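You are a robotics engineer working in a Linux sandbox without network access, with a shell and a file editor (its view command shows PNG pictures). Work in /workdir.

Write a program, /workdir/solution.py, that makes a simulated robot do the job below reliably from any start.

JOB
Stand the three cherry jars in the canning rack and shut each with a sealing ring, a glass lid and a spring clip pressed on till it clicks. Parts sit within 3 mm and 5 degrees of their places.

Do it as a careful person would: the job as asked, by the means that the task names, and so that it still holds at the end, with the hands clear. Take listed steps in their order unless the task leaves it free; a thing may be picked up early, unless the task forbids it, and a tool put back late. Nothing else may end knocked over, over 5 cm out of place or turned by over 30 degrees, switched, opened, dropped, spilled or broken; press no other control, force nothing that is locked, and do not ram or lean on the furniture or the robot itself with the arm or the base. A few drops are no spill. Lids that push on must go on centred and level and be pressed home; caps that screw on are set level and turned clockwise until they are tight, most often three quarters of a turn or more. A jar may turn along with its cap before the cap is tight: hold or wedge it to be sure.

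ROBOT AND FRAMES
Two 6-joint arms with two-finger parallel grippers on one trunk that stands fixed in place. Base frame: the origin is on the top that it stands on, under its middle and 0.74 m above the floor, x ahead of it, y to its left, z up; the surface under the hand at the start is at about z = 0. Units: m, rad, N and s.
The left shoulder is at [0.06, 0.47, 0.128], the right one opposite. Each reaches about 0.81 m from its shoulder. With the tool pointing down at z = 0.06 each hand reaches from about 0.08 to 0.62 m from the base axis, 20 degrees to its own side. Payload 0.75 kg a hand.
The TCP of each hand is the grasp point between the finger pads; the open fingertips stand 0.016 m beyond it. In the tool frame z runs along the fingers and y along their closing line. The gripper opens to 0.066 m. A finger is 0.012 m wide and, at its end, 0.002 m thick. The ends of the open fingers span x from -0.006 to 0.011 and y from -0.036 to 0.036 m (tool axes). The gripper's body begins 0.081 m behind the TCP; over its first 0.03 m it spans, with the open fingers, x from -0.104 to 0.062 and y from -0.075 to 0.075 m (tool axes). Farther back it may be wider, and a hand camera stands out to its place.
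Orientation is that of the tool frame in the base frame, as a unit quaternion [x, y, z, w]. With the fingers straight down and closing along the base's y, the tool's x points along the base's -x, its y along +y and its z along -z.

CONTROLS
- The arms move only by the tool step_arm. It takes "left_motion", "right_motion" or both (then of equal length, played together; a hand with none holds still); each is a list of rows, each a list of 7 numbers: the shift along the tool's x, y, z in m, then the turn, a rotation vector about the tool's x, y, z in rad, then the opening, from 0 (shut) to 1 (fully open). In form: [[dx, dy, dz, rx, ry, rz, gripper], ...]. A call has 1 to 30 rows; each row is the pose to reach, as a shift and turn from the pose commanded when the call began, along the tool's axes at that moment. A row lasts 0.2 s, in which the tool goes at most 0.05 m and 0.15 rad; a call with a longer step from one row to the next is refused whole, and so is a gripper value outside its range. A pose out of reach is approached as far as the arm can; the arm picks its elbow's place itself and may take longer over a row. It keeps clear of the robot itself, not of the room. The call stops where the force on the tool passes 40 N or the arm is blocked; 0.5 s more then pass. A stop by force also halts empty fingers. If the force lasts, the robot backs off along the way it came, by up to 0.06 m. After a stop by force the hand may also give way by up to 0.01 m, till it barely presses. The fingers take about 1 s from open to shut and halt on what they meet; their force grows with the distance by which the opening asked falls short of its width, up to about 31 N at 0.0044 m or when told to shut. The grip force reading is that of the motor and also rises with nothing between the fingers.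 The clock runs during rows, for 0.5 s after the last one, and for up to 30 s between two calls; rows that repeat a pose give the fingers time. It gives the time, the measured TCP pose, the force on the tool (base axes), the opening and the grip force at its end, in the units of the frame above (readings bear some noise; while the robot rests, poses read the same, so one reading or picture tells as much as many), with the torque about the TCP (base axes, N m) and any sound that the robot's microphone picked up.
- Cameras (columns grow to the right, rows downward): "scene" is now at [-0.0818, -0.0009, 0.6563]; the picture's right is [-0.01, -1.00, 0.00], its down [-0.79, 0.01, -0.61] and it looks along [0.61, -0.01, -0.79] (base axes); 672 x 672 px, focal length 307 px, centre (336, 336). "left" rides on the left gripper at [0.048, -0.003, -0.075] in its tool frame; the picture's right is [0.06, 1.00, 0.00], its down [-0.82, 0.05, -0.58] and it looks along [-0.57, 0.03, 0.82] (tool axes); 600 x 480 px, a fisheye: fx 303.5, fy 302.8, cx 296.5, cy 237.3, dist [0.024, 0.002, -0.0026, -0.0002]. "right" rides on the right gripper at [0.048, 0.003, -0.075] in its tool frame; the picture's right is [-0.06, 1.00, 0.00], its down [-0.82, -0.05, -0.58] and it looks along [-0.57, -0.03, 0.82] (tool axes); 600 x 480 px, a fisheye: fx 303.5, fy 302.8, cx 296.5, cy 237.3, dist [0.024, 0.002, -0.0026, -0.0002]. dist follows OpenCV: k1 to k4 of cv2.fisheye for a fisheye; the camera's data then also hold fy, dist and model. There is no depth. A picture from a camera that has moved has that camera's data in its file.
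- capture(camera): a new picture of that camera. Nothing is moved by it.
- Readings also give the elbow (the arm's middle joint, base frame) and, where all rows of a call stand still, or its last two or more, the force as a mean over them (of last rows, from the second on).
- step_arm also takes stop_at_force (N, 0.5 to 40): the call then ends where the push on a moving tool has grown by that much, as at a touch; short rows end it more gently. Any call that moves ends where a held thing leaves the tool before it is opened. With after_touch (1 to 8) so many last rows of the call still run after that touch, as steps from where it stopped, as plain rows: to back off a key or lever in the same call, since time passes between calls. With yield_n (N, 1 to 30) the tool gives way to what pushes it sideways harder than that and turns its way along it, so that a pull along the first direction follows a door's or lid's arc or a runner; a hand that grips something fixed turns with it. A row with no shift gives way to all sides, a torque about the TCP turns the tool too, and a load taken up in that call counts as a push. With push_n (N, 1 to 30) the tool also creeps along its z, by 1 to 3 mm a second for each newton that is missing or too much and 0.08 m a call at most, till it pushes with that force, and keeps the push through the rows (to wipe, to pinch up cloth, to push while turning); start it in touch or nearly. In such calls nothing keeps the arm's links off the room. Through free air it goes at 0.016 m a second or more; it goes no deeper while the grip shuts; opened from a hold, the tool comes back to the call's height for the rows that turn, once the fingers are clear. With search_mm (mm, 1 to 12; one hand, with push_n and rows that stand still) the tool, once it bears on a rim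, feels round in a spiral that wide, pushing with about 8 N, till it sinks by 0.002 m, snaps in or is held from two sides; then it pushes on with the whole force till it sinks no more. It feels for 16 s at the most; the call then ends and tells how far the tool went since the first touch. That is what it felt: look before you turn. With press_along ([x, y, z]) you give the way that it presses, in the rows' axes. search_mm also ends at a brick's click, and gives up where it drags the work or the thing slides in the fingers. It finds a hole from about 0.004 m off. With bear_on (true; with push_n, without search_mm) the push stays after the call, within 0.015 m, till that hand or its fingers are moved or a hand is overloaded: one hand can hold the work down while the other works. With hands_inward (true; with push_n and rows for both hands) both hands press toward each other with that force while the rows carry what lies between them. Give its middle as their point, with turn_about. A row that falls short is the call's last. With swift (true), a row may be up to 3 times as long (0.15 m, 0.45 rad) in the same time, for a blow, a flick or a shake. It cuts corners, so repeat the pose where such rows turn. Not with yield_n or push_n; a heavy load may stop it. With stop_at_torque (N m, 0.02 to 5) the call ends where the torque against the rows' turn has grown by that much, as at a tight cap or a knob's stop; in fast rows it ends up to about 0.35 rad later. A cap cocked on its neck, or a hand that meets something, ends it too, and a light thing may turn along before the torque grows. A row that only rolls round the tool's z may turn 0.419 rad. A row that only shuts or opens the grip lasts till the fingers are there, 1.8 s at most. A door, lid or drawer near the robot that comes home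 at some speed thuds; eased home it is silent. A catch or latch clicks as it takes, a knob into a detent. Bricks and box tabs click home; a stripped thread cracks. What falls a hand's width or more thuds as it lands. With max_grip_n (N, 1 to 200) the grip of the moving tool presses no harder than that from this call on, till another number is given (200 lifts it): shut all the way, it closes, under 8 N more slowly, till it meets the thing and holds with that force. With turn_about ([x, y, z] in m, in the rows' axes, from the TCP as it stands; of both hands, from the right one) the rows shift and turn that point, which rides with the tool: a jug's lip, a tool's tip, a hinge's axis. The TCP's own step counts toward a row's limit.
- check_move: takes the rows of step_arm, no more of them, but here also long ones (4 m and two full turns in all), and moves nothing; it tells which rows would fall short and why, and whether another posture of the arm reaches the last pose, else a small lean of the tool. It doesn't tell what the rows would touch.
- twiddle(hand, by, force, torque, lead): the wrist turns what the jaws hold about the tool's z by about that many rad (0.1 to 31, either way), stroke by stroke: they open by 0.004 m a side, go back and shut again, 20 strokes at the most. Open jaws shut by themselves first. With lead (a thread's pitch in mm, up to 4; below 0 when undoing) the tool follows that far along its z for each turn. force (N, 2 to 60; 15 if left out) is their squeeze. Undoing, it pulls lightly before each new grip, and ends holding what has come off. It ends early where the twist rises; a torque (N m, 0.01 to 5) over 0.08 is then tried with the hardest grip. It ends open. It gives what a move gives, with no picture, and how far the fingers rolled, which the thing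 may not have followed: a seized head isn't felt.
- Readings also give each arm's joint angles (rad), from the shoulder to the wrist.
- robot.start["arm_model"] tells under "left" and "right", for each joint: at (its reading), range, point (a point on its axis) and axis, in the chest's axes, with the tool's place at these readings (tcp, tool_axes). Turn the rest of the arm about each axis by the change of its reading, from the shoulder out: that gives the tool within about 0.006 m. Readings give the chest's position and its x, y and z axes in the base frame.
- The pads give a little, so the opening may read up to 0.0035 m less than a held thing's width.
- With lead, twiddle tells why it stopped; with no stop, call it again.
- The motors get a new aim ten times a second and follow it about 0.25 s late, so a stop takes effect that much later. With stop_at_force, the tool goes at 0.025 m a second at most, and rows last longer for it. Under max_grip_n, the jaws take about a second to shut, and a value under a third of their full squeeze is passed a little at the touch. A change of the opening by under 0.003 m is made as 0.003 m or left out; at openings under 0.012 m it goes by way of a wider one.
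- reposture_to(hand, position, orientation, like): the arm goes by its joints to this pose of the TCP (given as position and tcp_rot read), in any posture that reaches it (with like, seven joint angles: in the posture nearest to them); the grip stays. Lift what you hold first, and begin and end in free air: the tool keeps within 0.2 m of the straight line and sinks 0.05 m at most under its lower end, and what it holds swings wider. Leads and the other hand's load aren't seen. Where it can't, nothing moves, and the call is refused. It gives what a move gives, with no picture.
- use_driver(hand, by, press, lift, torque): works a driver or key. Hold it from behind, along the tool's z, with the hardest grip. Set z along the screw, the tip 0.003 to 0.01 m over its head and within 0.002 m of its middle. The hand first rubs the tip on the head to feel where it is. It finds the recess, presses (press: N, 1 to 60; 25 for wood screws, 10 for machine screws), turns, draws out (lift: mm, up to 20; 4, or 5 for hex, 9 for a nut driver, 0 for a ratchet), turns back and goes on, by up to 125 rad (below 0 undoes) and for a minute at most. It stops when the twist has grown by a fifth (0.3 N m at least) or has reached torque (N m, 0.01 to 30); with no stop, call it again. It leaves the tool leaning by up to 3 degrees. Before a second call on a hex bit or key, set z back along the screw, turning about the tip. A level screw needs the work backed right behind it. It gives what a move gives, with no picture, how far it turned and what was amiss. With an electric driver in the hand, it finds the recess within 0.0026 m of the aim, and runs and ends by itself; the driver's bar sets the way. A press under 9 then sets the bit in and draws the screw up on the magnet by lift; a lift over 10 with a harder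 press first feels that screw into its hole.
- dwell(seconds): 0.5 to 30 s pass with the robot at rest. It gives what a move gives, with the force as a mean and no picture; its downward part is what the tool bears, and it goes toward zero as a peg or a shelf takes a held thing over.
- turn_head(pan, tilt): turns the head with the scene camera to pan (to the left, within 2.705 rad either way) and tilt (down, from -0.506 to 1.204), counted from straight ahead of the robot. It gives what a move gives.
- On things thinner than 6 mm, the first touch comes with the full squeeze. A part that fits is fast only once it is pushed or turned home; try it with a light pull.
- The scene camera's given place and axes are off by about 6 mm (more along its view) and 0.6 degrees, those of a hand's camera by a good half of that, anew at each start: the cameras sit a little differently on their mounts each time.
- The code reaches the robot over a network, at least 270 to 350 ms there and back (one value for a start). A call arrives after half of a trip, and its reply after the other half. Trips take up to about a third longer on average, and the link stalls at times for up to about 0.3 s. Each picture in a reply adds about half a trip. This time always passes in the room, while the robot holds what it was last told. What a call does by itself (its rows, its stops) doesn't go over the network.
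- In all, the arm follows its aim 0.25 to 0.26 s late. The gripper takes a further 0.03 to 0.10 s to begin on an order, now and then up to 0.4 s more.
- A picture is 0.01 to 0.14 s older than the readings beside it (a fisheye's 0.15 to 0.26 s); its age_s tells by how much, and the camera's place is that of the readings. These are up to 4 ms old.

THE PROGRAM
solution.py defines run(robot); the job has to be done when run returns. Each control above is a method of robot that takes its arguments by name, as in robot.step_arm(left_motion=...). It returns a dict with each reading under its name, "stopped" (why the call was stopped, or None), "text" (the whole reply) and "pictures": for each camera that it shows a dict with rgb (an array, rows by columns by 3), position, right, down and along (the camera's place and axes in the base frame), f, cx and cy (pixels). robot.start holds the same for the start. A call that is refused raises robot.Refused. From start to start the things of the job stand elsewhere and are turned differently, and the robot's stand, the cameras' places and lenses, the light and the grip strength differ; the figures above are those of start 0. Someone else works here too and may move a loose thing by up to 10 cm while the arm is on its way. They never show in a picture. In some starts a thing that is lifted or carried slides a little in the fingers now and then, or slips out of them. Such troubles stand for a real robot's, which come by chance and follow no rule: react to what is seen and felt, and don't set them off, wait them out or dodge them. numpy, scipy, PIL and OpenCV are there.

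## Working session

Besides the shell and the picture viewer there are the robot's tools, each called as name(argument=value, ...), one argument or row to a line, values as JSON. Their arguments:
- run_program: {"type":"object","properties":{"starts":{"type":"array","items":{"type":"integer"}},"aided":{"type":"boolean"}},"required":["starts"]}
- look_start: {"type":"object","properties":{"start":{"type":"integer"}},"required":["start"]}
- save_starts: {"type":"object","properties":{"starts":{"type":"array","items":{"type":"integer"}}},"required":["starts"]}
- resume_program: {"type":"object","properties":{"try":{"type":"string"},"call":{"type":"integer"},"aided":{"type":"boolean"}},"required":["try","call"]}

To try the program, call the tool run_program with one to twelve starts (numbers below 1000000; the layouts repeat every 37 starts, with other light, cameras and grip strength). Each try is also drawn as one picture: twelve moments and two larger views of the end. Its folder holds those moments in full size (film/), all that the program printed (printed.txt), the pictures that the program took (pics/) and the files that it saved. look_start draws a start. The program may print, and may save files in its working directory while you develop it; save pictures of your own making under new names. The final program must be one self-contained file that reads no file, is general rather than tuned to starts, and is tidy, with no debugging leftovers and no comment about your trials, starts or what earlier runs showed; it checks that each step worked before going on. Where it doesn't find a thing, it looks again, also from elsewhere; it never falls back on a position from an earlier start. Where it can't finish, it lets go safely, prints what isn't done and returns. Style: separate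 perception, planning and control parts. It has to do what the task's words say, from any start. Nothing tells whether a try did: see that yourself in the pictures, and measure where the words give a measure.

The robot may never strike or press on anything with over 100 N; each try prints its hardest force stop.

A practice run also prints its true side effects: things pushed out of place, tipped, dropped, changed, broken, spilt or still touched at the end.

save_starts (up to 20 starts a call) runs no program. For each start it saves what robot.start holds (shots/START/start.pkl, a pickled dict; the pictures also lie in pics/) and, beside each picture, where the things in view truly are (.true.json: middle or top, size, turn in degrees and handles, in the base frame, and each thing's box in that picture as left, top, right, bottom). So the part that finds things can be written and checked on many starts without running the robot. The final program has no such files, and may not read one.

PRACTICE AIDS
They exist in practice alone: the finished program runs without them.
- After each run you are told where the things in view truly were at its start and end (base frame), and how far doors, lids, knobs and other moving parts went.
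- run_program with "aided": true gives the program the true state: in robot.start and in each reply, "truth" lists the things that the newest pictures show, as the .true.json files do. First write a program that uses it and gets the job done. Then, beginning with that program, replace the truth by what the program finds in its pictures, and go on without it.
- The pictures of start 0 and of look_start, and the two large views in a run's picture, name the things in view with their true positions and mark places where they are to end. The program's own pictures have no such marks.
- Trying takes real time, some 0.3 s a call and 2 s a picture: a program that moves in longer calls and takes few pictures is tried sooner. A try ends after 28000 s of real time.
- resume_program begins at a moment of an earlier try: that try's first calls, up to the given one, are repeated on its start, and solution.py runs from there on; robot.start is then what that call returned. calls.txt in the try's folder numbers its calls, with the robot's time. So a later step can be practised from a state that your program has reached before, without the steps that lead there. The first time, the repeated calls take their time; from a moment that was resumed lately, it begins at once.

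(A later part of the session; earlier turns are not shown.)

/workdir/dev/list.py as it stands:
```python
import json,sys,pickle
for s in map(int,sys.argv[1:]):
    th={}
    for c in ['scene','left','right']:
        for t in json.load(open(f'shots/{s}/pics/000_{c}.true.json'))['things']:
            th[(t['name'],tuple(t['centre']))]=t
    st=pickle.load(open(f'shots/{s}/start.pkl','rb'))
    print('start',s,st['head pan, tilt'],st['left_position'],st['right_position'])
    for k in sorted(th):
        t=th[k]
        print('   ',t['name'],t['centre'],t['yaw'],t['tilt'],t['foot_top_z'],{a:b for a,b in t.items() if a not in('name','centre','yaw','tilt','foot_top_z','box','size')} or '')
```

```bash
cd /workdir; python3 dev/list.py $(seq 6 36) | grep -v -e sealing -e leaflet | awk '{printf "%s%s", ($1=="start"?"\n":" | "), $0}' | sed -e 's/    //g' -e 's/open cherry //g' -e 's/spring //g' -e 's/glass //g' -e 's/canning //g' -e 's/ 0 \[0.0, 0.0[0-9]*\]//g' -e 's/, /,/g' -e 's/\.0 / /g' -e 's/0\./\./g'
```

```text
start 6 [.115,1.087] [.2888,.0075,.2126] [.2792,-.2168,.3192] | rack [.358,.012,.023] -96  | clip board [.388,.295,.019] -90  | lid [.103,-.311,.01] 90  | lid [.148,-.186,.01] -72  | lid [.435,-.408,.018] 160 0 [.008,.027]  | jar [.136,-.031,.042] -99  | jar [.223,.249,.042] -63  | jar [.228,.453,.042] -131  | ring board [.385,-.293,.011] -105  | clip [.336,.272,.012] -42 91 [-.001,.024]  | clip [.455,.347,.007] -105 90 [.0,.014]  | clip [.455,.422,.011] -33 91 [.0,.023] 
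start 7 [.12,1.065] [.3494,.0499,.2137] [.322,-.2669,.2644] | rack [.37,-.015,.023] -94  | clip board [.375,.311,.019] -87  | lid [.083,-.104,.01] -51  | lid [.355,-.184,.018] 94 0 [.008,.027]  | lid [.575,-.319,.01] 7  | jar [.137,.26,.042] 108  | jar [.17,.063,.042] 59  | jar [.272,.445,.042] -125  | ring board [.323,-.295,.011] -90  | clip [.411,.396,.015] -109 90 [.008,.022]  | clip [.419,.278,.014] 24 91 [-.001,.029]  | clip [.48,.168,.007] -38 90 [.0,.014] 
start 8 [-.157,1.112] [.3961,.4693,.2359] [.3996,-.3784,.2418] | pot [.632,.416,.085] -89 0 [.0,.17]  | rack [.406,-.039,.023] -92  | clip board [.375,.256,.019] -87  | lid [.175,-.22,.01] -77  | lid [.398,-.514,.016] 62 25 [-.007,.039]  | lid [.419,-.417,.018] 137 0 [.008,.027]  | jar [.097,.24,.042] 88  | jar [.105,.086,.042] -43  | jar [.469,.13,.042] 4  | ring board [.36,-.362,.011] -102  | clip [.313,.296,.012] 48 84 [.0,.025]  | clip [.332,.224,.015] 98 90 [.008,.022]  | clip [.476,.236,.007] 122 90 [.0,.014] 
start 9 [-.243,1.096] [.3953,.4697,.2031] [.2863,-.4479,.3268] | pot [.628,.36,.085] -90 0 [.0,.17]  | rack [.319,-.083,.023] -92  | clip board [.388,.195,.019] -90  | lid [.155,-.583,.01] 158  | lid [.371,-.247,.018] 177 0 [.008,.027]  | lid [.502,-.322,.01] 87  | jar [.098,.258,.042] 176  | jar [.137,-.024,.042] -158  | jar [.294,.086,.042] 174  | ring board [.3,-.373,.011] -91  | clip [.209,.351,.007] -21 90 [.0,.014]  | clip [.237,.192,.007] 64 90 [.0,.014]  | clip [.31,.231,.007] 90 90 [.0,.014] 
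start 10 [-.066,1.164] [.3971,.4696,.2823] [.3767,-.3496,.2876] | pot [.628,.36,.085] -90 0 [.0,.17]  | rack [.312,-.121,.023] 88  | clip board [.41,.23,.019] -102  | lid [.139,-.253,.01] 94  | lid [.426,-.471,.018] 116 0 [.008,.027]  | lid [.461,-.295,.01] 94  | jar [.151,.293,.042] 85  | jar [.24,.069,.042] 168  | jar [.26,.269,.042] -157  | ring board [.323,-.395,.011] -90  | clip [.198,.117,.007] 46 90 [.0,.014]  | clip [.233,.374,.007] -23 90 [.0,.014]  | clip [.433,.092,.007] 39 90 [.0,.014] 
start 11 [-.175,.997] [.3954,.4691,.2034] [.2982,-.3356,.3275] | pot [.628,.36,.085] -90 0 [.0,.17]  | rack [.349,-.108,.023] -93  | clip board [.38,.209,.019] -95  | lid [.052,-.262,.01] -18  | lid [.472,-.42,.014] 35 18 [-.006,.035]  | lid [.473,-.528,.018] 9 0 [.008,.027]  | jar [.099,.175,.042] -122  | jar [.12,.282,.042] -82  | jar [.124,.044,.042] -113  | ring board [.358,-.444,.011] -83  | clip [.256,.207,.007] -117 90 [.0,.014]  | clip [.346,.295,.015] 91 90 [.008,.022]  | clip [.485,.129,.007] 100 90 [.0,.014] 
start 12 [.255,1.178] [.3296,.1245,.2136] [.3211,-.1465,.264] | rack [.308,.102,.023] -92  | clip board [.372,.403,.019] -95  | lid [.106,-.161,.01] 89  | lid [.186,-.342,.01] 145  | lid [.582,-.272,.01] 150  | jar [.104,.277,.042] -69  | jar [.163,.586,.042] -33  | jar [.212,.306,.042] 61  | ring board [.323,-.195,.011] -90  | clip [.204,.481,.007] -132 90 [.0,.014]  | clip [.362,.576,.007] 175 90 [.0,.014]  | clip [.388,.525,.015] 133 90 [.008,.022] 
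start 13 [.058,.906] [.288,.0026,.2135] [.3707,-.357,.2923] | rack [.395,-.002,.023] -96  | clip board [.413,.287,.019] -83  | lid [.129,-.319,.01] 155  | lid [.392,-.419,.018] -135 0 [.008,.027]  | lid [.476,-.184,.01] 33  | jar [.127,.038,.042] -18  | jar [.169,.266,.042] 81  | jar [.235,.424,.042] 94  | ring board [.323,-.295,.011] -90  | clip [.299,.212,.007] -135 90 [.0,.014]  | clip [.47,.259,.013] -171 91 [-.001,.026]  | clip [.497,.192,.011] 25 101 [-.002,.025] 
start 14 [.084,1.108] [.2882,.0053,.2129] [.323,-.3148,.2809] | rack [.312,.001,.023] -102  | clip board [.345,.334,.019] -82  | lid [.065,-.151,.01] 103  | lid [.319,-.239,.018] -33 0 [.008,.027]  | lid [.457,-.482,.01] -123  | jar [.109,.155,.042] 14  | jar [.14,.286,.042] -71  | jar [.234,.482,.042] -83  | ring board [.273,-.295,.011] -90  | clip [.301,.266,.013] 123 80 [.0,.026]  | clip [.378,.487,.007] 169 90 [.0,.014]  | clip [.4,.42,.011] 10 91 [.0,.023] 
start 15 [.291,1.127] [.3112,.1667,.2378] [.3306,-.1226,.2148] | rack [.343,.115,.023] -172  | clip board [.368,.423,.019] -87  | lid [.386,-.072,.018] 57 0 [.008,.027]  | lid [.429,-.376,.01] 78  | lid [.554,-.17,.01] 48  | jar [.228,.5,.042] -19  | jar [.242,.606,.042] -145  | jar [.265,.391,.042] -132  | ring board [.307,-.185,.011] -89  | clip [.396,.498,.015] 66 90 [.008,.022]  | clip [.434,.536,.007] -100 90 [.0,.014]  | clip [.461,.344,.007] -83 90 [.0,.014] 
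start 16 [-.115,1.154] [.3509,.034,.2133] [.4002,-.4076,.265] | rack [.357,-.116,.023] -93  | clip board [.388,.195,.019] -90  | lid [.117,-.315,.01] -136  | lid [.497,-.301,.01] 29  | lid [.499,-.385,.01] -180  | jar [.159,.287,.042] -122  | jar [.163,.022,.042] 86  | jar [.271,.171,.042] 22  | ring board [.323,-.395,.011] -90  | clip [.301,.353,.007] -112 90 [.0,.014]  | clip [.391,.055,.014] 17 108 [-.003,.03]  | clip [.458,.28,.007] 97 90 [.0,.014] 
start 17 [.122,1.096] [.3437,.0771,.2132] [.2745,-.2231,.3278] | rack [.366,-.016,.023] -95  | clip board [.419,.286,.019] -85  | lid [.136,-.159,.01] 117  | lid [.157,-.336,.01] 107  | lid [.492,-.269,.01] -40  | jar [.107,.094,.042] 130  | jar [.239,.468,.042] 163  | jar [.267,.274,.042] -143  | ring board [.323,-.295,.011] -90  | clip [.187,.371,.007] -72 90 [.0,.014]  | clip [.371,.205,.013] 31 86 [.0,.026]  | clip [.447,.415,.015] -117 90 [.008,.022] 
start 18 [.204,1.148] [.3288,.1265,.2135] [.3957,-.4692,.2081] | rack [.292,.09,.023] -85  | clip board [.43,.388,.019] -99  | lid [.312,-.21,.018] 163 0 [.008,.027]  | lid [.432,-.135,.01] -98  | lid [.474,-.03,.01] 113  | jar [.161,.363,.042] -9  | jar [.24,.269,.042] -141  | jar [.254,.472,.042] 68  | ring board [.243,-.226,.011] -107  | clip [.128,.222,.007] 24 90 [.0,.014]  | clip [.37,.393,.011] 83 78 [.0,.022]  | clip [.463,.322,.015] 107 109 [-.004,.033] 
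start 19 [-.194,1.054] [.3954,.4704,.2031] [.3314,-.4478,.3078] | pot [.628,.36,.085] -90 0 [.0,.17]  | rack [.379,-.111,.023] 177  | clip board [.388,.195,.019] -90  | lid [.093,-.131,.01] 129  | lid [.186,-.574,.01] -78  | lid [.389,-.341,.018] 169 0 [.008,.027]  | jar [.207,.09,.042] 24  | jar [.268,.311,.042] -75  | jar [.296,.075,.042] 178  | ring board [.323,-.395,.011] -90  | clip [.171,.276,.007] 147 90 [.0,.014]  | clip [.435,.368,.007] 137 90 [.0,.014]  | clip [.461,.205,.007] -106 90 [.0,.014] 
start 20 [-.033,1.056] [.3516,.0306,.2142] [.3103,-.2803,.3185] | rack [.308,-.067,.023] 86  | clip board [.338,.245,.019] -90  | lid [.11,-.165,.01] -105  | lid [.39,-.297,.014] 118 18 [-.006,.035]  | lid [.446,-.408,.01] -180  | jar [.124,-.018,.042] -149  | jar [.172,.329,.042] -83  | jar [.24,.237,.042] 54  | ring board [.273,-.345,.011] -90  | clip [.121,.097,.007] 29 90 [.0,.014]  | clip [.271,.365,.007] 90 90 [.0,.014]  | clip [.415,.202,.007] 69 90 [.0,.014] 
start 21 [.183,.967] [.3385,.0961,.2144] [.3557,-.264,.2382] | rack [.328,.089,.023] 176  | clip board [.388,.395,.019] -90  | lid [.167,-.3,.01] 127  | lid [.418,-.32,.018] 99 0 [.008,.027]  | lid [.428,-.191,.018] 170 0 [.008,.027]  | jar [.052,.27,.042] 150  | jar [.218,.382,.042] -29  | jar [.245,.515,.042] -149  | ring board [.355,-.206,.011] -104  | clip [.424,.376,.015] -134 90 [.008,.022]  | clip [.437,.29,.012] 69 102 [-.003,.027]  | clip [.465,.48,.007] 88 90 [.0,.014] 
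start 22 [-.113,1.077] [.3965,.4706,.2736] [.3229,-.44,.2783] | pot [.628,.36,.085] -90 0 [.0,.17]  | rack [.385,-.105,.023] -8  | clip board [.44,.224,.019] -85  | lid [.142,-.165,.01] -143  | lid [.404,-.543,.018] -109 0 [.008,.027]  | lid [.493,-.298,.01] -2  | jar [.082,.289,.042] -133  | jar [.167,-.059,.042] 105  | jar [.281,.288,.042] -143  | ring board [.281,-.445,.011] -73  | clip [.182,.105,.007] 71 90 [.0,.014]  | clip [.214,.183,.007] 156 90 [.0,.014]  | clip [.42,.172,.015] 0 90 [.008,.022] 
start 23 [-.26,1.087] [.3972,.4693,.2876] [.3593,-.3885,.2933] | pot [.628,.36,.085] -90 0 [.0,.17]  | rack [.235,-.115,.023] 84  | clip board [.428,.169,.019] -86  | lid [.156,-.357,.01] 79  | lid [.219,-.603,.01] 74  | lid [.436,-.285,.015] 53 21 [-.008,.038]  | jar [.123,.058,.042] 88  | jar [.242,.245,.042] -28  | jar [.283,.093,.042] 49  | ring board [.323,-.395,.011] -90  | clip [.18,.315,.007] -174 90 [.0,.014]  | clip [.359,.204,.007] 111 90 [.0,.014]  | clip [.386,.308,.014] 102 91 [-.001,.028] 
start 24 [.009,.892] [.348,.0582,.2142] [.3657,-.2665,.2654] | rack [.276,.015,.023] 86  | clip board [.434,.334,.019] -90  | lid [.248,-.497,.01] 138  | lid [.469,-.162,.018] 84 0 [.008,.027]  | lid [.496,-.311,.014] 48 15 [-.006,.033]  | jar [.215,.42,.042] 128  | jar [.24,.297,.042] -92  | jar [.336,.198,.042] 74  | ring board [.377,-.286,.011] -94  | clip [.18,.255,.007] 89 90 [.0,.014]  | clip [.365,.465,.007] -126 90 [.0,.014]  | clip [.4,.286,.015] 86 90 [.008,.022] 
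start 25 [.12,1.187] [.3259,.1349,.2409] [.3122,-.164,.2369] | rack [.35,.045,.023] -1  | clip board [.344,.366,.019] -88  | lid [.341,-.453,.01] 171  | lid [.369,-.122,.018] 166 0 [.008,.027]  | lid [.378,-.23,.018] -54 0 [.008,.027]  | jar [.093,.287,.042] 160  | jar [.108,.098,.042] -179  | jar [.222,.257,.042] -144  | ring board [.283,-.241,.011] -89  | clip [.2,.525,.007] -98 90 [.0,.014]  | clip [.293,.457,.013] -78 107 [-.001,.027]  | clip [.394,.462,.011] 76 101 [-.002,.025] 
start 26 [.171,1.183] [.35,.04,.2126] [.3669,-.2765,.2152] | rack [.348,.042,.023] -87  | clip board [.384,.364,.019] -91  | lid [.057,-.306,.01] -65  | lid [.366,-.207,.018] -94 0 [.008,.027]  | lid [.471,-.217,.01] -104  | jar [.139,.052,.042] -44  | jar [.24,.488,.042] -165  | jar [.283,.371,.042] 95  | ring board [.323,-.245,.011] -90  | clip [.188,.319,.007] 91 90 [.0,.014]  | clip [.406,.227,.011] 21 99 [-.002,.024]  | clip [.483,.307,.007] 27 90 [.0,.014] 
start 27 [-.03,1.087] [.3515,.0324,.2138] [.3956,-.4694,.2082] | rack [.307,-.008,.023] 93  | clip board [.391,.306,.019] -90  | lid [.267,-.475,.01] 106  | lid [.479,-.177,.01] 89  | lid [.514,-.335,.01] -165  | jar [.146,.358,.042] -53  | jar [.246,.313,.042] 72  | jar [.485,.201,.042] 56  | ring board [.317,-.288,.011] -91  | clip [.257,.194,.007] -33 90 [.0,.014]  | clip [.335,.183,.012] 100 76 [.0,.023]  | clip [.423,.454,.013] 44 83 [.0,.026] 
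start 28 [.187,1.091] [.3372,.1009,.2142] [.3571,-.2143,.2162] | rack [.313,.098,.023] 12  | clip board [.375,.423,.019] -87  | lid [.139,-.317,.01] 114  | lid [.166,-.183,.01] -27  | lid [.399,-.3,.018] 12 0 [.008,.027]  | jar [.105,.276,.042] 159  | jar [.237,.482,.042] -49  | jar [.249,.308,.042] 56  | ring board [.332,-.24,.011] -88  | clip [.305,.432,.011] 142 91 [.0,.023]  | clip [.421,.379,.014] 96 111 [.0,.028]  | clip [.463,.505,.007] 93 90 [.0,.014] 
start 29 [-.096,.958] [.3957,.4693,.2035] [.3257,-.3388,.3045] | pot [.628,.36,.085] -90 0 [.0,.17]  | rack [.403,-.094,.023] -174  | clip board [.43,.23,.019] -84  | lid [.168,-.357,.01] -126  | lid [.36,-.515,.018] 100 0 [.008,.027]  | lid [.489,-.365,.01] -74  | jar [.052,.247,.042] 71  | jar [.226,.092,.042] 42  | jar [.301,.184,.042] -93  | ring board [.323,-.395,.011] -90  | clip [.166,-.108,.007] 78 90 [.0,.014]  | clip [.203,.188,.007] -97 90 [.0,.014]  | clip [.446,.105,.015] -3 90 [.008,.022] 
start 30 [.075,1.171] [.3347,.1106,.2142] [.3952,-.4693,.2078] | rack [.363,.049,.023] -88  | clip board [.411,.349,.019] -82  | lid [.412,-.168,.018] -160 0 [.008,.027]  | lid [.496,-.412,.01] 81  | lid [.508,-.279,.01] 1  | jar [.148,.355,.042] 41  | jar [.187,.214,.042] 44  | jar [.277,.361,.042] -48  | ring board [.323,-.245,.011] -90  | clip [.343,.49,.013] 107 91 [-.001,.026]  | clip [.453,.474,.012] -153 91 [-.001,.025]  | clip [.493,.28,.007] -87 90 [.0,.014] 
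start 31 [.098,1.107] [.3418,.0862,.2144] [.2842,-.2104,.2994] | rack [.385,-.003,.023] 1  | clip board [.385,.329,.019] -78  | lid [.415,-.17,.018] -173 0 [.008,.027]  | lid [.482,-.349,.01] 43  | lid [.58,-.226,.01] 132  | jar [.114,.175,.042] 122  | jar [.153,.325,.042] -10  | jar [.274,.427,.042] 174  | ring board [.313,-.29,.011] -92  | clip [.3,.371,.007] 25 90 [.0,.014]  | clip [.356,.205,.012] 117 79 [.0,.025]  | clip [.413,.364,.015] -59 90 [.008,.022] 
start 32 [.038,.976] [.2885,.0078,.2126] [.3864,-.2918,.2481] | rack [.329,-.014,.023] -83  | clip board [.373,.323,.019] -93  | lid [.365,-.431,.018] -63 0 [.008,.027]  | lid [.477,-.229,.01] -121  | lid [.579,-.336,.01] 107  | jar [.168,.337,.042] 147  | jar [.24,.182,.042] -1  | jar [.273,.444,.042] -26  | ring board [.306,-.323,.011] -84  | clip [.308,.215,.011] 82 78 [.0,.022]  | clip [.473,.225,.007] -24 90 [.0,.014]  | clip [.48,-.033,.007] -106 90 [.0,.014] 
start 33 [.155,1.03] [.3218,.1441,.2151] [.3954,-.4703,.2086] | rack [.243,.049,.023] 11  | clip board [.33,.367,.019] -84  | lid [.316,-.434,.01] 2  | lid [.336,-.211,.018] -89 0 [.008,.027]  | lid [.431,-.003,.01] 25  | jar [.077,.269,.042] 75  | jar [.186,.271,.042] -66  | jar [.196,.52,.042] -116  | ring board [.244,-.237,.011] -90  | clip [.282,.439,.015] -82 116 [.0,.031]  | clip [.315,.523,.011] 17 78 [.0,.022]  | clip [.386,.531,.007] 122 90 [.0,.014] 
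start 34 [-.077,1.178] [.3449,.0714,.2126] [.3999,-.3757,.266] | rack [.313,-.003,.023] -95  | clip board [.413,.296,.019] -81  | lid [.269,-.507,.01] 26  | lid [.467,-.184,.01] 155  | lid [.49,-.33,.01] -102  | jar [.048,.224,.042] -33  | jar [.134,.199,.042] -96  | jar [.274,.307,.042] -57  | ring board [.312,-.285,.011] -93  | clip [.215,.402,.007] 17 90 [.0,.014]  | clip [.37,.418,.015] -107 90 [.008,.022]  | clip [.46,.344,.011] 88 100 [-.002,.024] 
start 35 [.204,.981] [.3377,.0993,.2129] [.3117,-.1644,.2632] | rack [.324,.039,.023] -88  | clip board [.388,.345,.019] -90  | lid [.348,-.235,.018] 28 0 [.008,.027]  | lid [.377,-.344,.018] 51 0 [.008,.027]  | lid [.489,-.168,.01] -178  | jar [.132,.309,.042] -61  | jar [.221,.541,.042] 91  | jar [.265,.411,.042] -71  | ring board [.283,-.256,.011] -82  | clip [.402,.227,.015] 8 90 [.008,.022]  | clip [.434,.492,.011] -171 100 [-.002,.025]  | clip [.49,.162,.007] 110 90 [.0,.014] 
start 36 [.098,.986] [.3416,.0846,.2143] [.3109,-.1666,.2414] | rack [.316,.097,.023] -93  | clip board [.343,.385,.019] -86  | lid [.276,-.162,.018] -4 0 [.008,.027]  | lid [.277,-.398,.01] 66  | lid [.415,-.131,.01] 180  | jar [.104,.234,.042] -7  | jar [.131,.05,.042] -44  | jar [.226,.441,.042] 28  | ring board [.237,-.18,.011] -89  | clip [.297,.536,.011] 20 77 [.0,.023]  | clip [.305,.349,.016] -78 115 [-.002,.033]  | clip [.403,.488,.007] -57 90 [.0,.014] 
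```

```bash
cd /workdir; cat > dev/crop.py <<'E'
import sys,cv2
def crop(f,x0,y0,x1,y1,s,out,rot=False):
    im=cv2.imread(f)[y0:y1,x0:x1]
    im=cv2.resize(im,None,fx=s,fy=s,interpolation=cv2.INTER_CUBIC)
    if rot: im=im[::-1,::-1]
    cv2.imwrite(out,im)
if __name__=='__main__':
    a=sys.argv
    crop(a[1],*map(int,a[2:6]),float(a[6]),a[7],len(a)>8)
E
python3 dev/crop.py shots/0/pics/000_scene.png 90 170 560 470 3 dev/v/a.png;python3 dev/crop.py shots/0/pics/000_left.png 0 0 600 480 2.2 dev/v/b.png r
```

```text
(no output)
```

View /workdir/dev/v/a.png

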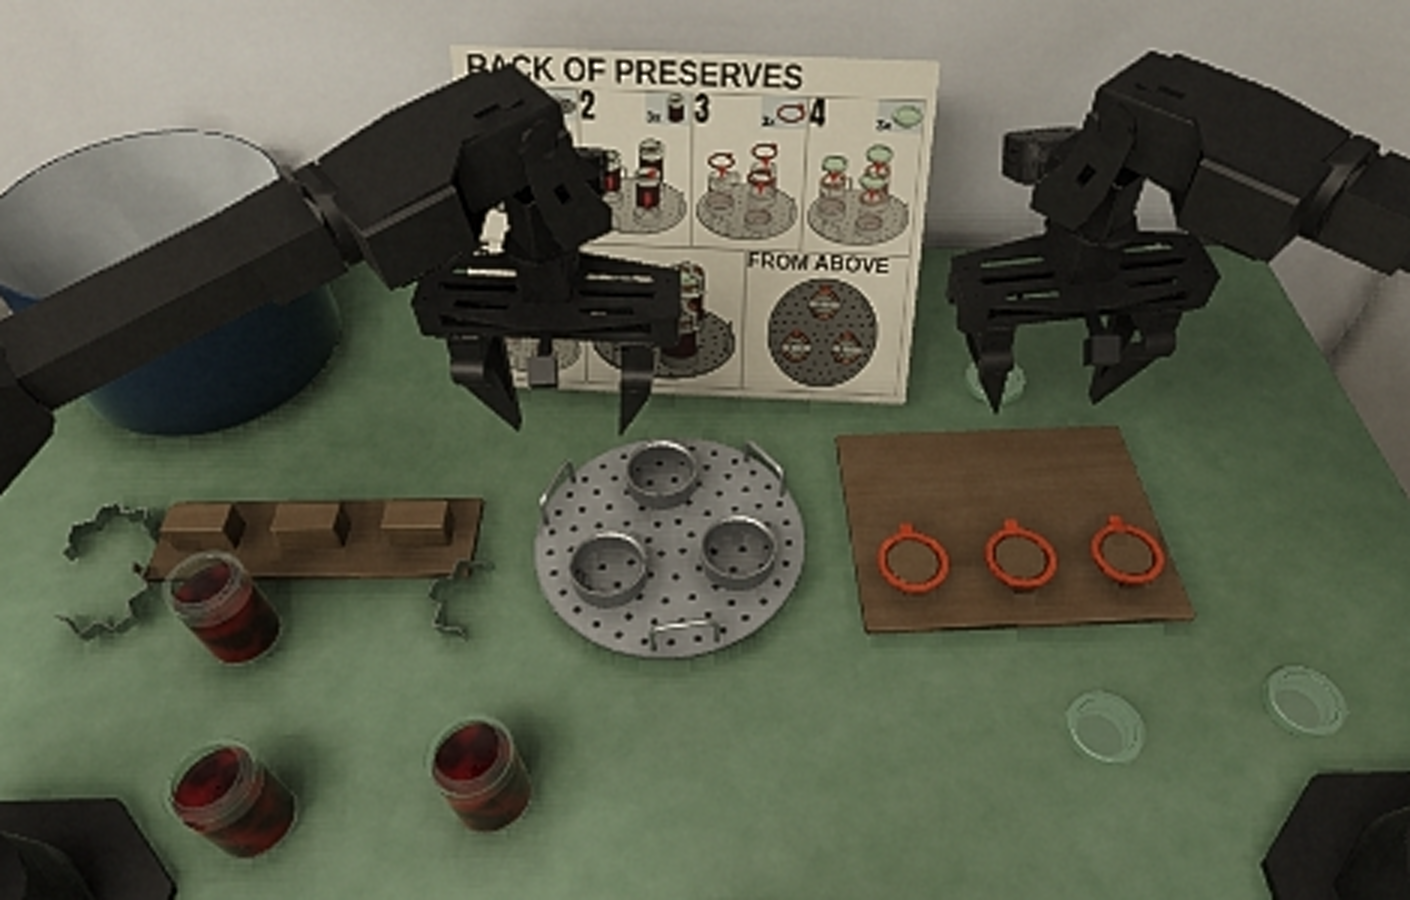

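View /workdir/dev/v/b.png

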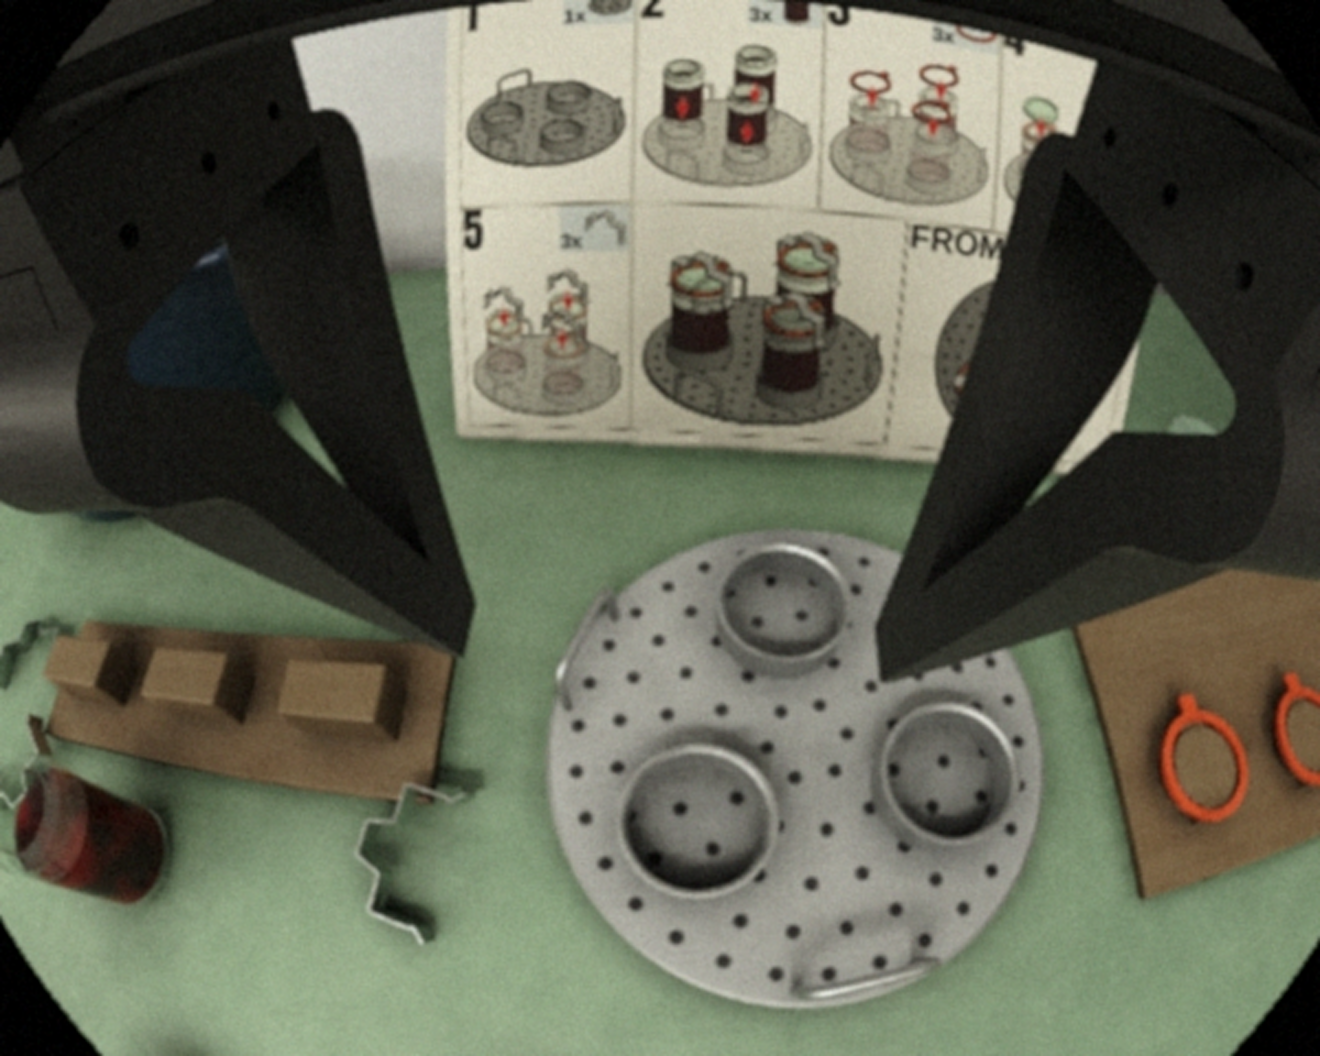

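```bash
cd /workdir; cat > dev/base0.py <<'E'
import numpy as np, pickle, time
from scipy.spatial.transform import Rotation as Rot
np.set_printoptions(precision=4,suppress=True,linewidth=200)
DOWN=np.diag([-1.,1.,-1.])
def rz(a): return Rot.from_rotvec([0,0,np.radians(a)]).as_matrix()
def ry(a): return Rot.from_rotvec([0,np.radians(a),0]).as_matrix()
def rx(a): return Rot.from_rotvec([np.radians(a),0,0]).as_matrix()
LOG=[]
class Arm:
    def __init__(s,robot,side):
        s.r=robot; s.side=side; s.read(robot.start); s.cp=s.p.copy(); s.cR=s.R.copy(); s.g=1.0
    def read(s,d):
        s.d=d; s.p=np.array(d[s.side+'_position']); s.R=Rot.from_quat(d[s.side+'_tcp_rot']).as_matrix()
        s.q=np.array(d[s.side+'_joint angles']); s.F=np.array(d[s.side+'_wrist_force'])
    def go(s,p,R=None,g=None,v=0.04,w=0.14,hold=0,**kw):
        p=np.array(p,float); R=s.cR if R is None else R; g=s.g if g is None else g
        dp=s.cR.T@(p-s.cp); dr=Rot.from_matrix(s.cR.T@R).as_rotvec()
        n=int(max(1,np.ceil(np.linalg.norm(dp)/v),np.ceil(np.linalg.norm(dr)/w)))
        rows=[list(dp*k/n)+list(dr*k/n)+[g] for k in range(1,n+1)]
        rows+= [rows[-1]]*hold
        d=s.r.step_arm(**{s.side+'_motion':[[float(x) for x in r] for r in rows]},**kw)
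        s.cp=p; s.cR=R; s.g=g; s.read(d)
        print(s.side,'cmd',p,'err mm',(s.p-p)*1e3,'rot',np.degrees(Rot.from_matrix(s.R@R.T).as_rotvec()),'F',s.F,'q',s.q,d['stopped'],list(d.get('pictures',{})))
        return d
    def snap(s,tag,cam=None):
        d=s.r.capture(camera=cam or s.side)
        LOG.append((tag,d))
        return d
def save():
    pickle.dump(LOG,open('log.pkl','wb'))
E
cat dev/base0.py > solution.py; cat >> solution.py <<'E'
def run(robot):
    L=Arm(robot,'left'); R=Arm(robot,'right')
    print([a for a in dir(robot) if not a.startswith('_')])
    d=L.go(L.p); print(d['text']); print(d.keys())
    d=L.go([0.42,-0.06,0.16],ry(-25)@DOWN); L.snap('leaflet')
    d=L.go([0.46,-0.06,0.18],ry(-35)@DOWN); d=L.snap('leaflet2'); print(d['text']); print(d.keys())
    L.go([0.38,0.04,0.16],DOWN); L.snap('rack')
    L.go([0.38,0.04,0.08],DOWN); L.snap('rack2')
    L.go([0.33,0.215,0.12],DOWN); L.snap('clip')
    L.go([0.335,0.215,0.06],ry(15)@DOWN); L.snap('clip2')
    L.go([0.33,0.215,0.16],DOWN)
    L.go([0.17,0.165,0.16],DOWN); L.snap('jar')
    L.go([0.17,0.165,0.12],DOWN); L.snap('jar2')
    R.go([0.35,-0.249,0.07],DOWN); R.snap('ring')
    R.go([0.35,-0.249,0.12],DOWN)
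    R.go([0.2,-0.282,0.10],DOWN); R.snap('lid')
    R.go([0.2,-0.282,0.05],DOWN); R.snap('lid2')
    R.go([0.2,-0.282,0.10],DOWN)
    R.go([0.16,-0.282,0.05],ry(-30)@DOWN); R.snap('lid3')
    print(robot.check_move(right_motion=[[0,0,-0.1,0,0,0,1]]))
    save()
E
```

```text
(no output)
```

run_program(
  starts=[0],
  aided=true,
)

```text
start 0: the program ran to its end; ended at 30 s after 29 calls; force stops 0; side effects: none; picture: runs/004_start0/film.png
truly, at the start (base frame, m): canning rack middle [0.379, 0.043, 0.023], turned -82.0 degrees; open cherry jar middle [0.161, 0.165, 0.042], turned 170.0 degrees; sealing ring middle [0.348, -0.159, 0.022], turned -89.0 degrees; glass lid middle [0.198, -0.282, 0.01], turned 170.0 degrees; open cherry jar middle [0.147, 0.328, 0.042], turned 149.0 degrees; sealing ring middle [0.35, -0.249, 0.022], turned -89.0 degrees; glass lid middle [0.216, -0.439, 0.01], turned -70.0 degrees; open cherry jar middle [0.295, 0.379, 0.042], turned -119.0 degrees; sealing ring middle [0.352, -0.339, 0.022], turned -89.0 degrees; glass lid middle [0.561, -0.272, 0.01], turned -164.0 degrees; spring clip middle [0.401, 0.525, 0.007], turned 107.0 degrees; spring clip middle [0.323, 0.215, 0.012], turned 167.0 degrees; spring clip middle [0.318, 0.49, 0.011], turned -45.0 degrees; ring board middle [0.395, -0.247, 0.011], turned -89.0 degrees; clip board middle [0.388, 0.345, 0.019], turned -90.0 degrees; leaflet middle [0.652, 0.021, 0.133], turned -94.0 degrees
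truly, at the end (base frame, m): canning rack middle [0.379, 0.043, 0.023], turned -82.0 degrees; open cherry jar middle [0.161, 0.165, 0.042], turned 170.0 degrees; sealing ring middle [0.348, -0.159, 0.022], turned -89.0 degrees; glass lid middle [0.198, -0.282, 0.01], turned 170.0 degrees; open cherry jar middle [0.147, 0.328, 0.042], turned 149.0 degrees; sealing ring middle [0.35, -0.249, 0.022], turned -89.0 degrees; glass lid middle [0.216, -0.439, 0.01], turned -70.0 degrees; open cherry jar middle [0.295, 0.379, 0.042], turned -119.0 degrees; sealing ring middle [0.352, -0.339, 0.022], turned -89.0 degrees; glass lid middle [0.561, -0.272, 0.01], turned -164.0 degrees; spring clip middle [0.401, 0.525, 0.007], turned 107.0 degrees; spring clip middle [0.323, 0.215, 0.012], turned 167.0 degrees; spring clip middle [0.318, 0.49, 0.011], turned -45.0 degrees; ring board middle [0.395, -0.247, 0.011], turned -89.0 degrees; clip board middle [0.388, 0.345, 0.019], turned -90.0 degrees
  ] F [ 1.4  0.7 -4.9] q [ 0.925 -0.297  0.     2.349 -0.003  1.1    0.925] None []
right cmd [ 0.16  -0.282  0.05 ] err mm [1.8 1.7 2.5] rot [ 0.8423 -0.2689 -0.4863] F [0.3 1.  2.4] q [ 1.564 -0.29   0.     2.625 -0.686  0.92   2.032] None []
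{'stopped': None, 'text': 'every row is in reach', 'every row is in reach': '', 'truth': [{'name': 'canning rack', 'centre': [0.379, 0.043, 0.023], 'size': [0.23, 0.23, 0.045], 'yaw': -82.0, 'tilt': 0, 'foot_top_z': [0.0, 0.045]}, {'name': 'open cherry jar', 'centre': [0.161, 0.165, 0.042], 'size': [0.056, 0.056, 0.085], 'yaw': 170.0, 'tilt': 0, 'foot_top_z': [0.0, 0.085]}, {'name': 'sealing ring', 'centre': [0.348, -0.159, 0.022], 'size': [0.057, 0.066, 0.003], 'yaw': -89.0, 'tilt': 0, 'foot_top_z': [0.02, 0.023]}, {'name': 'glass lid', 'centre': [0.198, -0.282, 0.01], 'size': [0.056, 0.056, 0.019], 'yaw': 170.0, 'tilt': 0, 'foot_top_z': [0.0, 0.019]}, {'name': 'open cherry jar', 'centre': [0.147, 0.328, 0.042], 'size': [0.056, 0.056, 0.085], 'yaw': 149.0, 'tilt': 0, 'foot_top_z': [0.0, 0.085]}, {'name': 'sealing ring', 'centre': [0.35, -0.249, 0.022], 'size': [0.057, 0.066, 0.003], 'yaw': -89.0, 'tilt': 0, 'foot_top_z': [0.02, 0.023]}, {'name': 'glass lid', 'centre': [0.216, -0.439, 0.01], 'size': [0.056, 0.056, 0.019], 'yaw': -70.0, 'tilt': 0, 'foot_top_z': [0.0, 0.019]}, {'name': 'open cherry jar', 'centre': [0.295, 0.379, 0.042], 'size': [0.056, 0.056, 0.085], 'yaw': -119.0, 'tilt': 0, 'foot_top_z': [0.0, 0.085]}, {'name': 'sealing ring', 'centre': [0.352, -0.339, 0.022], 'size': [0.057, 0.066, 0.003], 'yaw': -89.0, 'tilt': 0, 'foot_top_z': [0.02, 0.023]}, {'name': 'glass lid', 'centre': [0.561, -0.272, 0.01], 'size': [0.056, 0.056, 0.019], 'yaw': -164.0, 'tilt': 0, 'foot_top_z': [0.0, 0.019]}, {'name': 'spring clip', 'centre': [0.401, 0.525, 0.007], 'size': [0.068, 0.014, 0.041], 'yaw': 107.0, 'tilt': 90, 'foot_top_z': [0.0, 0.014]}, {'name': 'spring clip', 'centre': [0.323, 0.215, 0.012], 'size': [0.068, 0.014, 0.041], 'yaw': 167.0, 'tilt': 91, 'foot_top_z': [-0.001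, 0.024]}, {'name': 'spring clip', 'centre': [0.318, 0.49, 0.011], 'size': [0.068, 0.014, 0.041], 'yaw': -45.0, 'tilt': 99, 'foot_top_z': [-0.002, 0.024]}, {'name': 'ring board', 'centre': [0.395, -0.247, 0.011], 'size': [0.27, 0.21, 0.022], 'yaw': -89.0, 'tilt': 0, 'foot_top_z': [0.0, 0.022]}, {'name': 'clip board', 'centre': [0.388, 0.345, 0.019], 'size': [0.27, 0.08, 0.038], 'yaw': -90.0, 'tilt': 0, 'foot_top_z': [0.0, 0.038]}], 'pictures': {}}
```

```bash
cd /workdir; ls runs/004_start0 runs/004_start0/*/ | tr '\n' ' '; cut -c1-260 runs/004_start0/printed.txt | grep -v -e "^left_" -e "^right_" ; head -5 runs/004_start0/calls.txt | cut -c1-200; tail -5 runs/004_start0/calls.txt | cut -c1-200
```

```text
runs/004_start0: calls.txt film film.png log.pkl pics printed.txt solution.py  runs/004_start0/film/: 00_0s.png 01_7s.png 02_7s.png 03_13s.png 04_13s.png 05_18s.png 06_18s.png 07_24s.png 08_24s.png 09_29s.png 10_29s.png 11_30s.png  runs/004_start0/pics/: 000_left.json 000_left.png 000_right.json 000_right.png 000_scene.json 000_scene.png 003_left.json 003_left.png 005_left.json 005_left.png 008_left.json 008_left.png 010_left.json 010_left.png 012_left.json 012_left.png 015_left.json 015_left.png 018_left.json 018_left.png 021_left.json 021_left.png 023_right.json 023_right.png 027_right.json 027_right.png 029_right.json 029_right.png 033_right.json 033_right.png ['Refused', 'start']
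left cmd [0.3385 0.0988 0.2137] err mm [0.1 0.2 0. ] rot [-0.0005 -0.1146 -0.0007] F [ 2.4 -3.8  3.2] q [0.927 0.387 0.    1.084 0.    1.686 0.92 ] None []
clock: 0.9
left joints allow a turn about the tool's z of: [3.84, -2.094]
chest position: [0.0, -0.0002, 0.1281]
chest axes: [[1.0, 0.0, 0.0], [0.0, 1.0, 0.0], [0.0, 0.0, 1.0]]
head pan, tilt: [-0.012, 0.915]
dict_keys(['stopped', 'text', 'clock', 'left_position', 'left_tcp_rot', 'left_wrist_force', 'left_mean force', 'left_torque', 'left_gripper_width', 'left_grasp_force', 'left_joint angles', 'left_elbow', 'right_position', 'right_tcp_rot', 'right_wrist_force', '
left cmd [ 0.42 -0.06  0.16] err mm [-23.9  45.8  16.1] rot [-0.0623  6.6972 -0.2488] F [-6.7 12.4 -3.8] q [ 1.056  0.894  0.     0.351 -0.279  1.726  0.984] None []
left cmd [ 0.46 -0.06  0.18] err mm [-54.9  44.9  -0.1] rot [-0.3691 14.38   -0.3573] F [-4.1  8.3 -1.1] q [ 1.054  0.923  0.     0.29  -0.311  1.73   0.969] None []
taken
dict_keys(['stopped', 'text', 'taken', 'truth', 'pictures'])
left cmd [0.38 0.04 0.16] err mm [-52.5  42.4  11. ] rot [ 0.6889 14.0083 -0.1148] F [ 11.  -13.4   1.4] q [0.89  0.525 0.    1.023 0.185 1.756 0.908] None []
left cmd [0.38 0.04 0.08] err mm [-73.4  44.4  15.2] rot [ 0.6894 14.4773  0.    ] F [  7.7 -10.7  -0.9] q [0.918 0.506 0.    1.311 0.194 1.492 0.887] None []
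left cmd [0.33  0.215 0.12 ] err mm [-62.2  43.4  31.1] rot [-0.5746 14.1362  0.    ] F [ 5.9 -5.7 -0.2] q [ 0.684 -0.052  0.     1.913  0.164  1.468  0.651] None []
left cmd [0.335 0.215 0.06 ] err mm [-77.7  44.2  35.5] rot [-0.7583 13.0166 -0.4795] F [ 0.6 -0.2  2.5] q [0.623 0.124 0.    1.957 0.288 1.468 0.522] None []
left cmd [0.33  0.215 0.16 ] err mm [-55.5  47.2  22.8] rot [-0.2297 14.9319 -0.1149] F [ 0.5 -0.3 -4.3] q [ 0.663 -0.058  0.     1.813  0.161  1.592  0.646] None []
left cmd [0.17  0.165 0.16 ] err mm [-47.6  47.3  65.4] rot [ 0.2297 13.6673  0.    ] F [ 2.2 -2.7 -2. ] q [ 1.168 -0.258  0.     1.874  0.22   1.621  1.168] None []
left cmd [0.17  0.165 0.12 ] err mm [-56.6  46.8  70.7] rot [-0.2297 13.5535  0.    ] F [ 3.1 -4.8  3. ] q [ 1.201 -0.26   0.     1.993  0.222  1.494  1.173] None []
right cmd [ 0.35  -0.249  0.07 ] err mm [1.7 2.6 5.4] rot [ 0.2292 -0.3438  0.1146] F [1.4 0.6 3.3] q [0.654 0.141 0.    1.92  0.    1.072 0.653] None []
right cmd [ 0.35  -0.249  0.12 ] err mm [-2.2 -1.3 -9.2] rot [-0.6875  0.8021  0.2292] F [ 0.7  0.6 -5.1] q [0.653 0.093 0.    1.857 0.    1.211 0.649] None []
right cmd [ 0.2   -0.282  0.1  ] err mm [ 4.3  0.4 -2.2] rot [-0.1146 -0.1146  0.1146] F [5.1 5.3 1.2] q [ 0.92  -0.295  0.     2.334 -0.002  1.105  0.918] None []
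right cmd [ 0.2   -0.282  0.05 ] err mm [4.3 1.3 4.3] rot [ 0.5729 -0.5729  0.    ] F [ 1.1 -0.4  3.9] q [ 0.922 -0.211  0.     2.424 -0.003  0.915  0.923] None []
right cmd [ 0.2   -0.282  0.1  ] err mm [ 0.8 -2.2 -6.2] rot [-0.4584  0.1146  0.    ] F [ 1.4  0.7 -4.9] q [ 0.925 -0.297  0.     2.349 -0.003  1.1    0.925] None []
right cmd [ 0.16  -0.282  0.05 ] err mm [1.8 1.7 2.5] rot [ 0.8423 -0.2689 -0.4863] F [0.3 1.  2.4] q [ 1.564 -0.29   0.     2.625 -0.686  0.92   2.032] None []
{'stopped': None, 'text': 'every row is in reach', 'every row is in reach': '', 'truth': [{'name': 'canning rack', 'centre': [0.379, 0.043, 0.023], 'size': [0.23, 0.23, 0.045], 'yaw': -82.0, 'tilt': 0, 'foot_top_z': [0.0, 0.045]}, {'name': 'open cherry jar', '
1 0.9 s step_arm
2 2.6 s step_arm
3 3.0 s capture
4 4.2 s step_arm
5 4.6 s capture
25 26.0 s capture
26 27.4 s step_arm
27 29.1 s step_arm
28 29.4 s capture
29 29.9 s check_move
```

```bash
cd /workdir; cat > dev/mont.py <<'E'
import sys,cv2,numpy as np
def mont(ims,cols,out,s=1.0):
    ims=[cv2.imread(i) if isinstance(i,str) else i for i in ims]
    h=max(i.shape[0] for i in ims); w=max(i.shape[1] for i in ims)
    rows=(len(ims)+cols-1)//cols
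    M=np.zeros((rows*h,cols*w,3),np.uint8)
    for k,i in enumerate(ims):
        if i.ndim==2: i=np.dstack([i]*3)
        M[k//cols*h:k//cols*h+i.shape[0],k%cols*w:k%cols*w+i.shape[1]]=i
    if s!=1: M=cv2.resize(M,None,fx=s,fy=s,interpolation=cv2.INTER_AREA if s<1 else cv2.INTER_CUBIC)
    cv2.imwrite(out,M)
if __name__=='__main__':
    mont(sys.argv[4:],int(sys.argv[2]),sys.argv[1],float(sys.argv[3]))
E
P=runs/004_start0/pics; python3 dev/mont.py dev/v/a.png 3 1 $P/005_left.png $P/010_left.png $P/015_left.png $P/023_right.png $P/029_right.png $P/033_right.png
```

```text
(no output)
```

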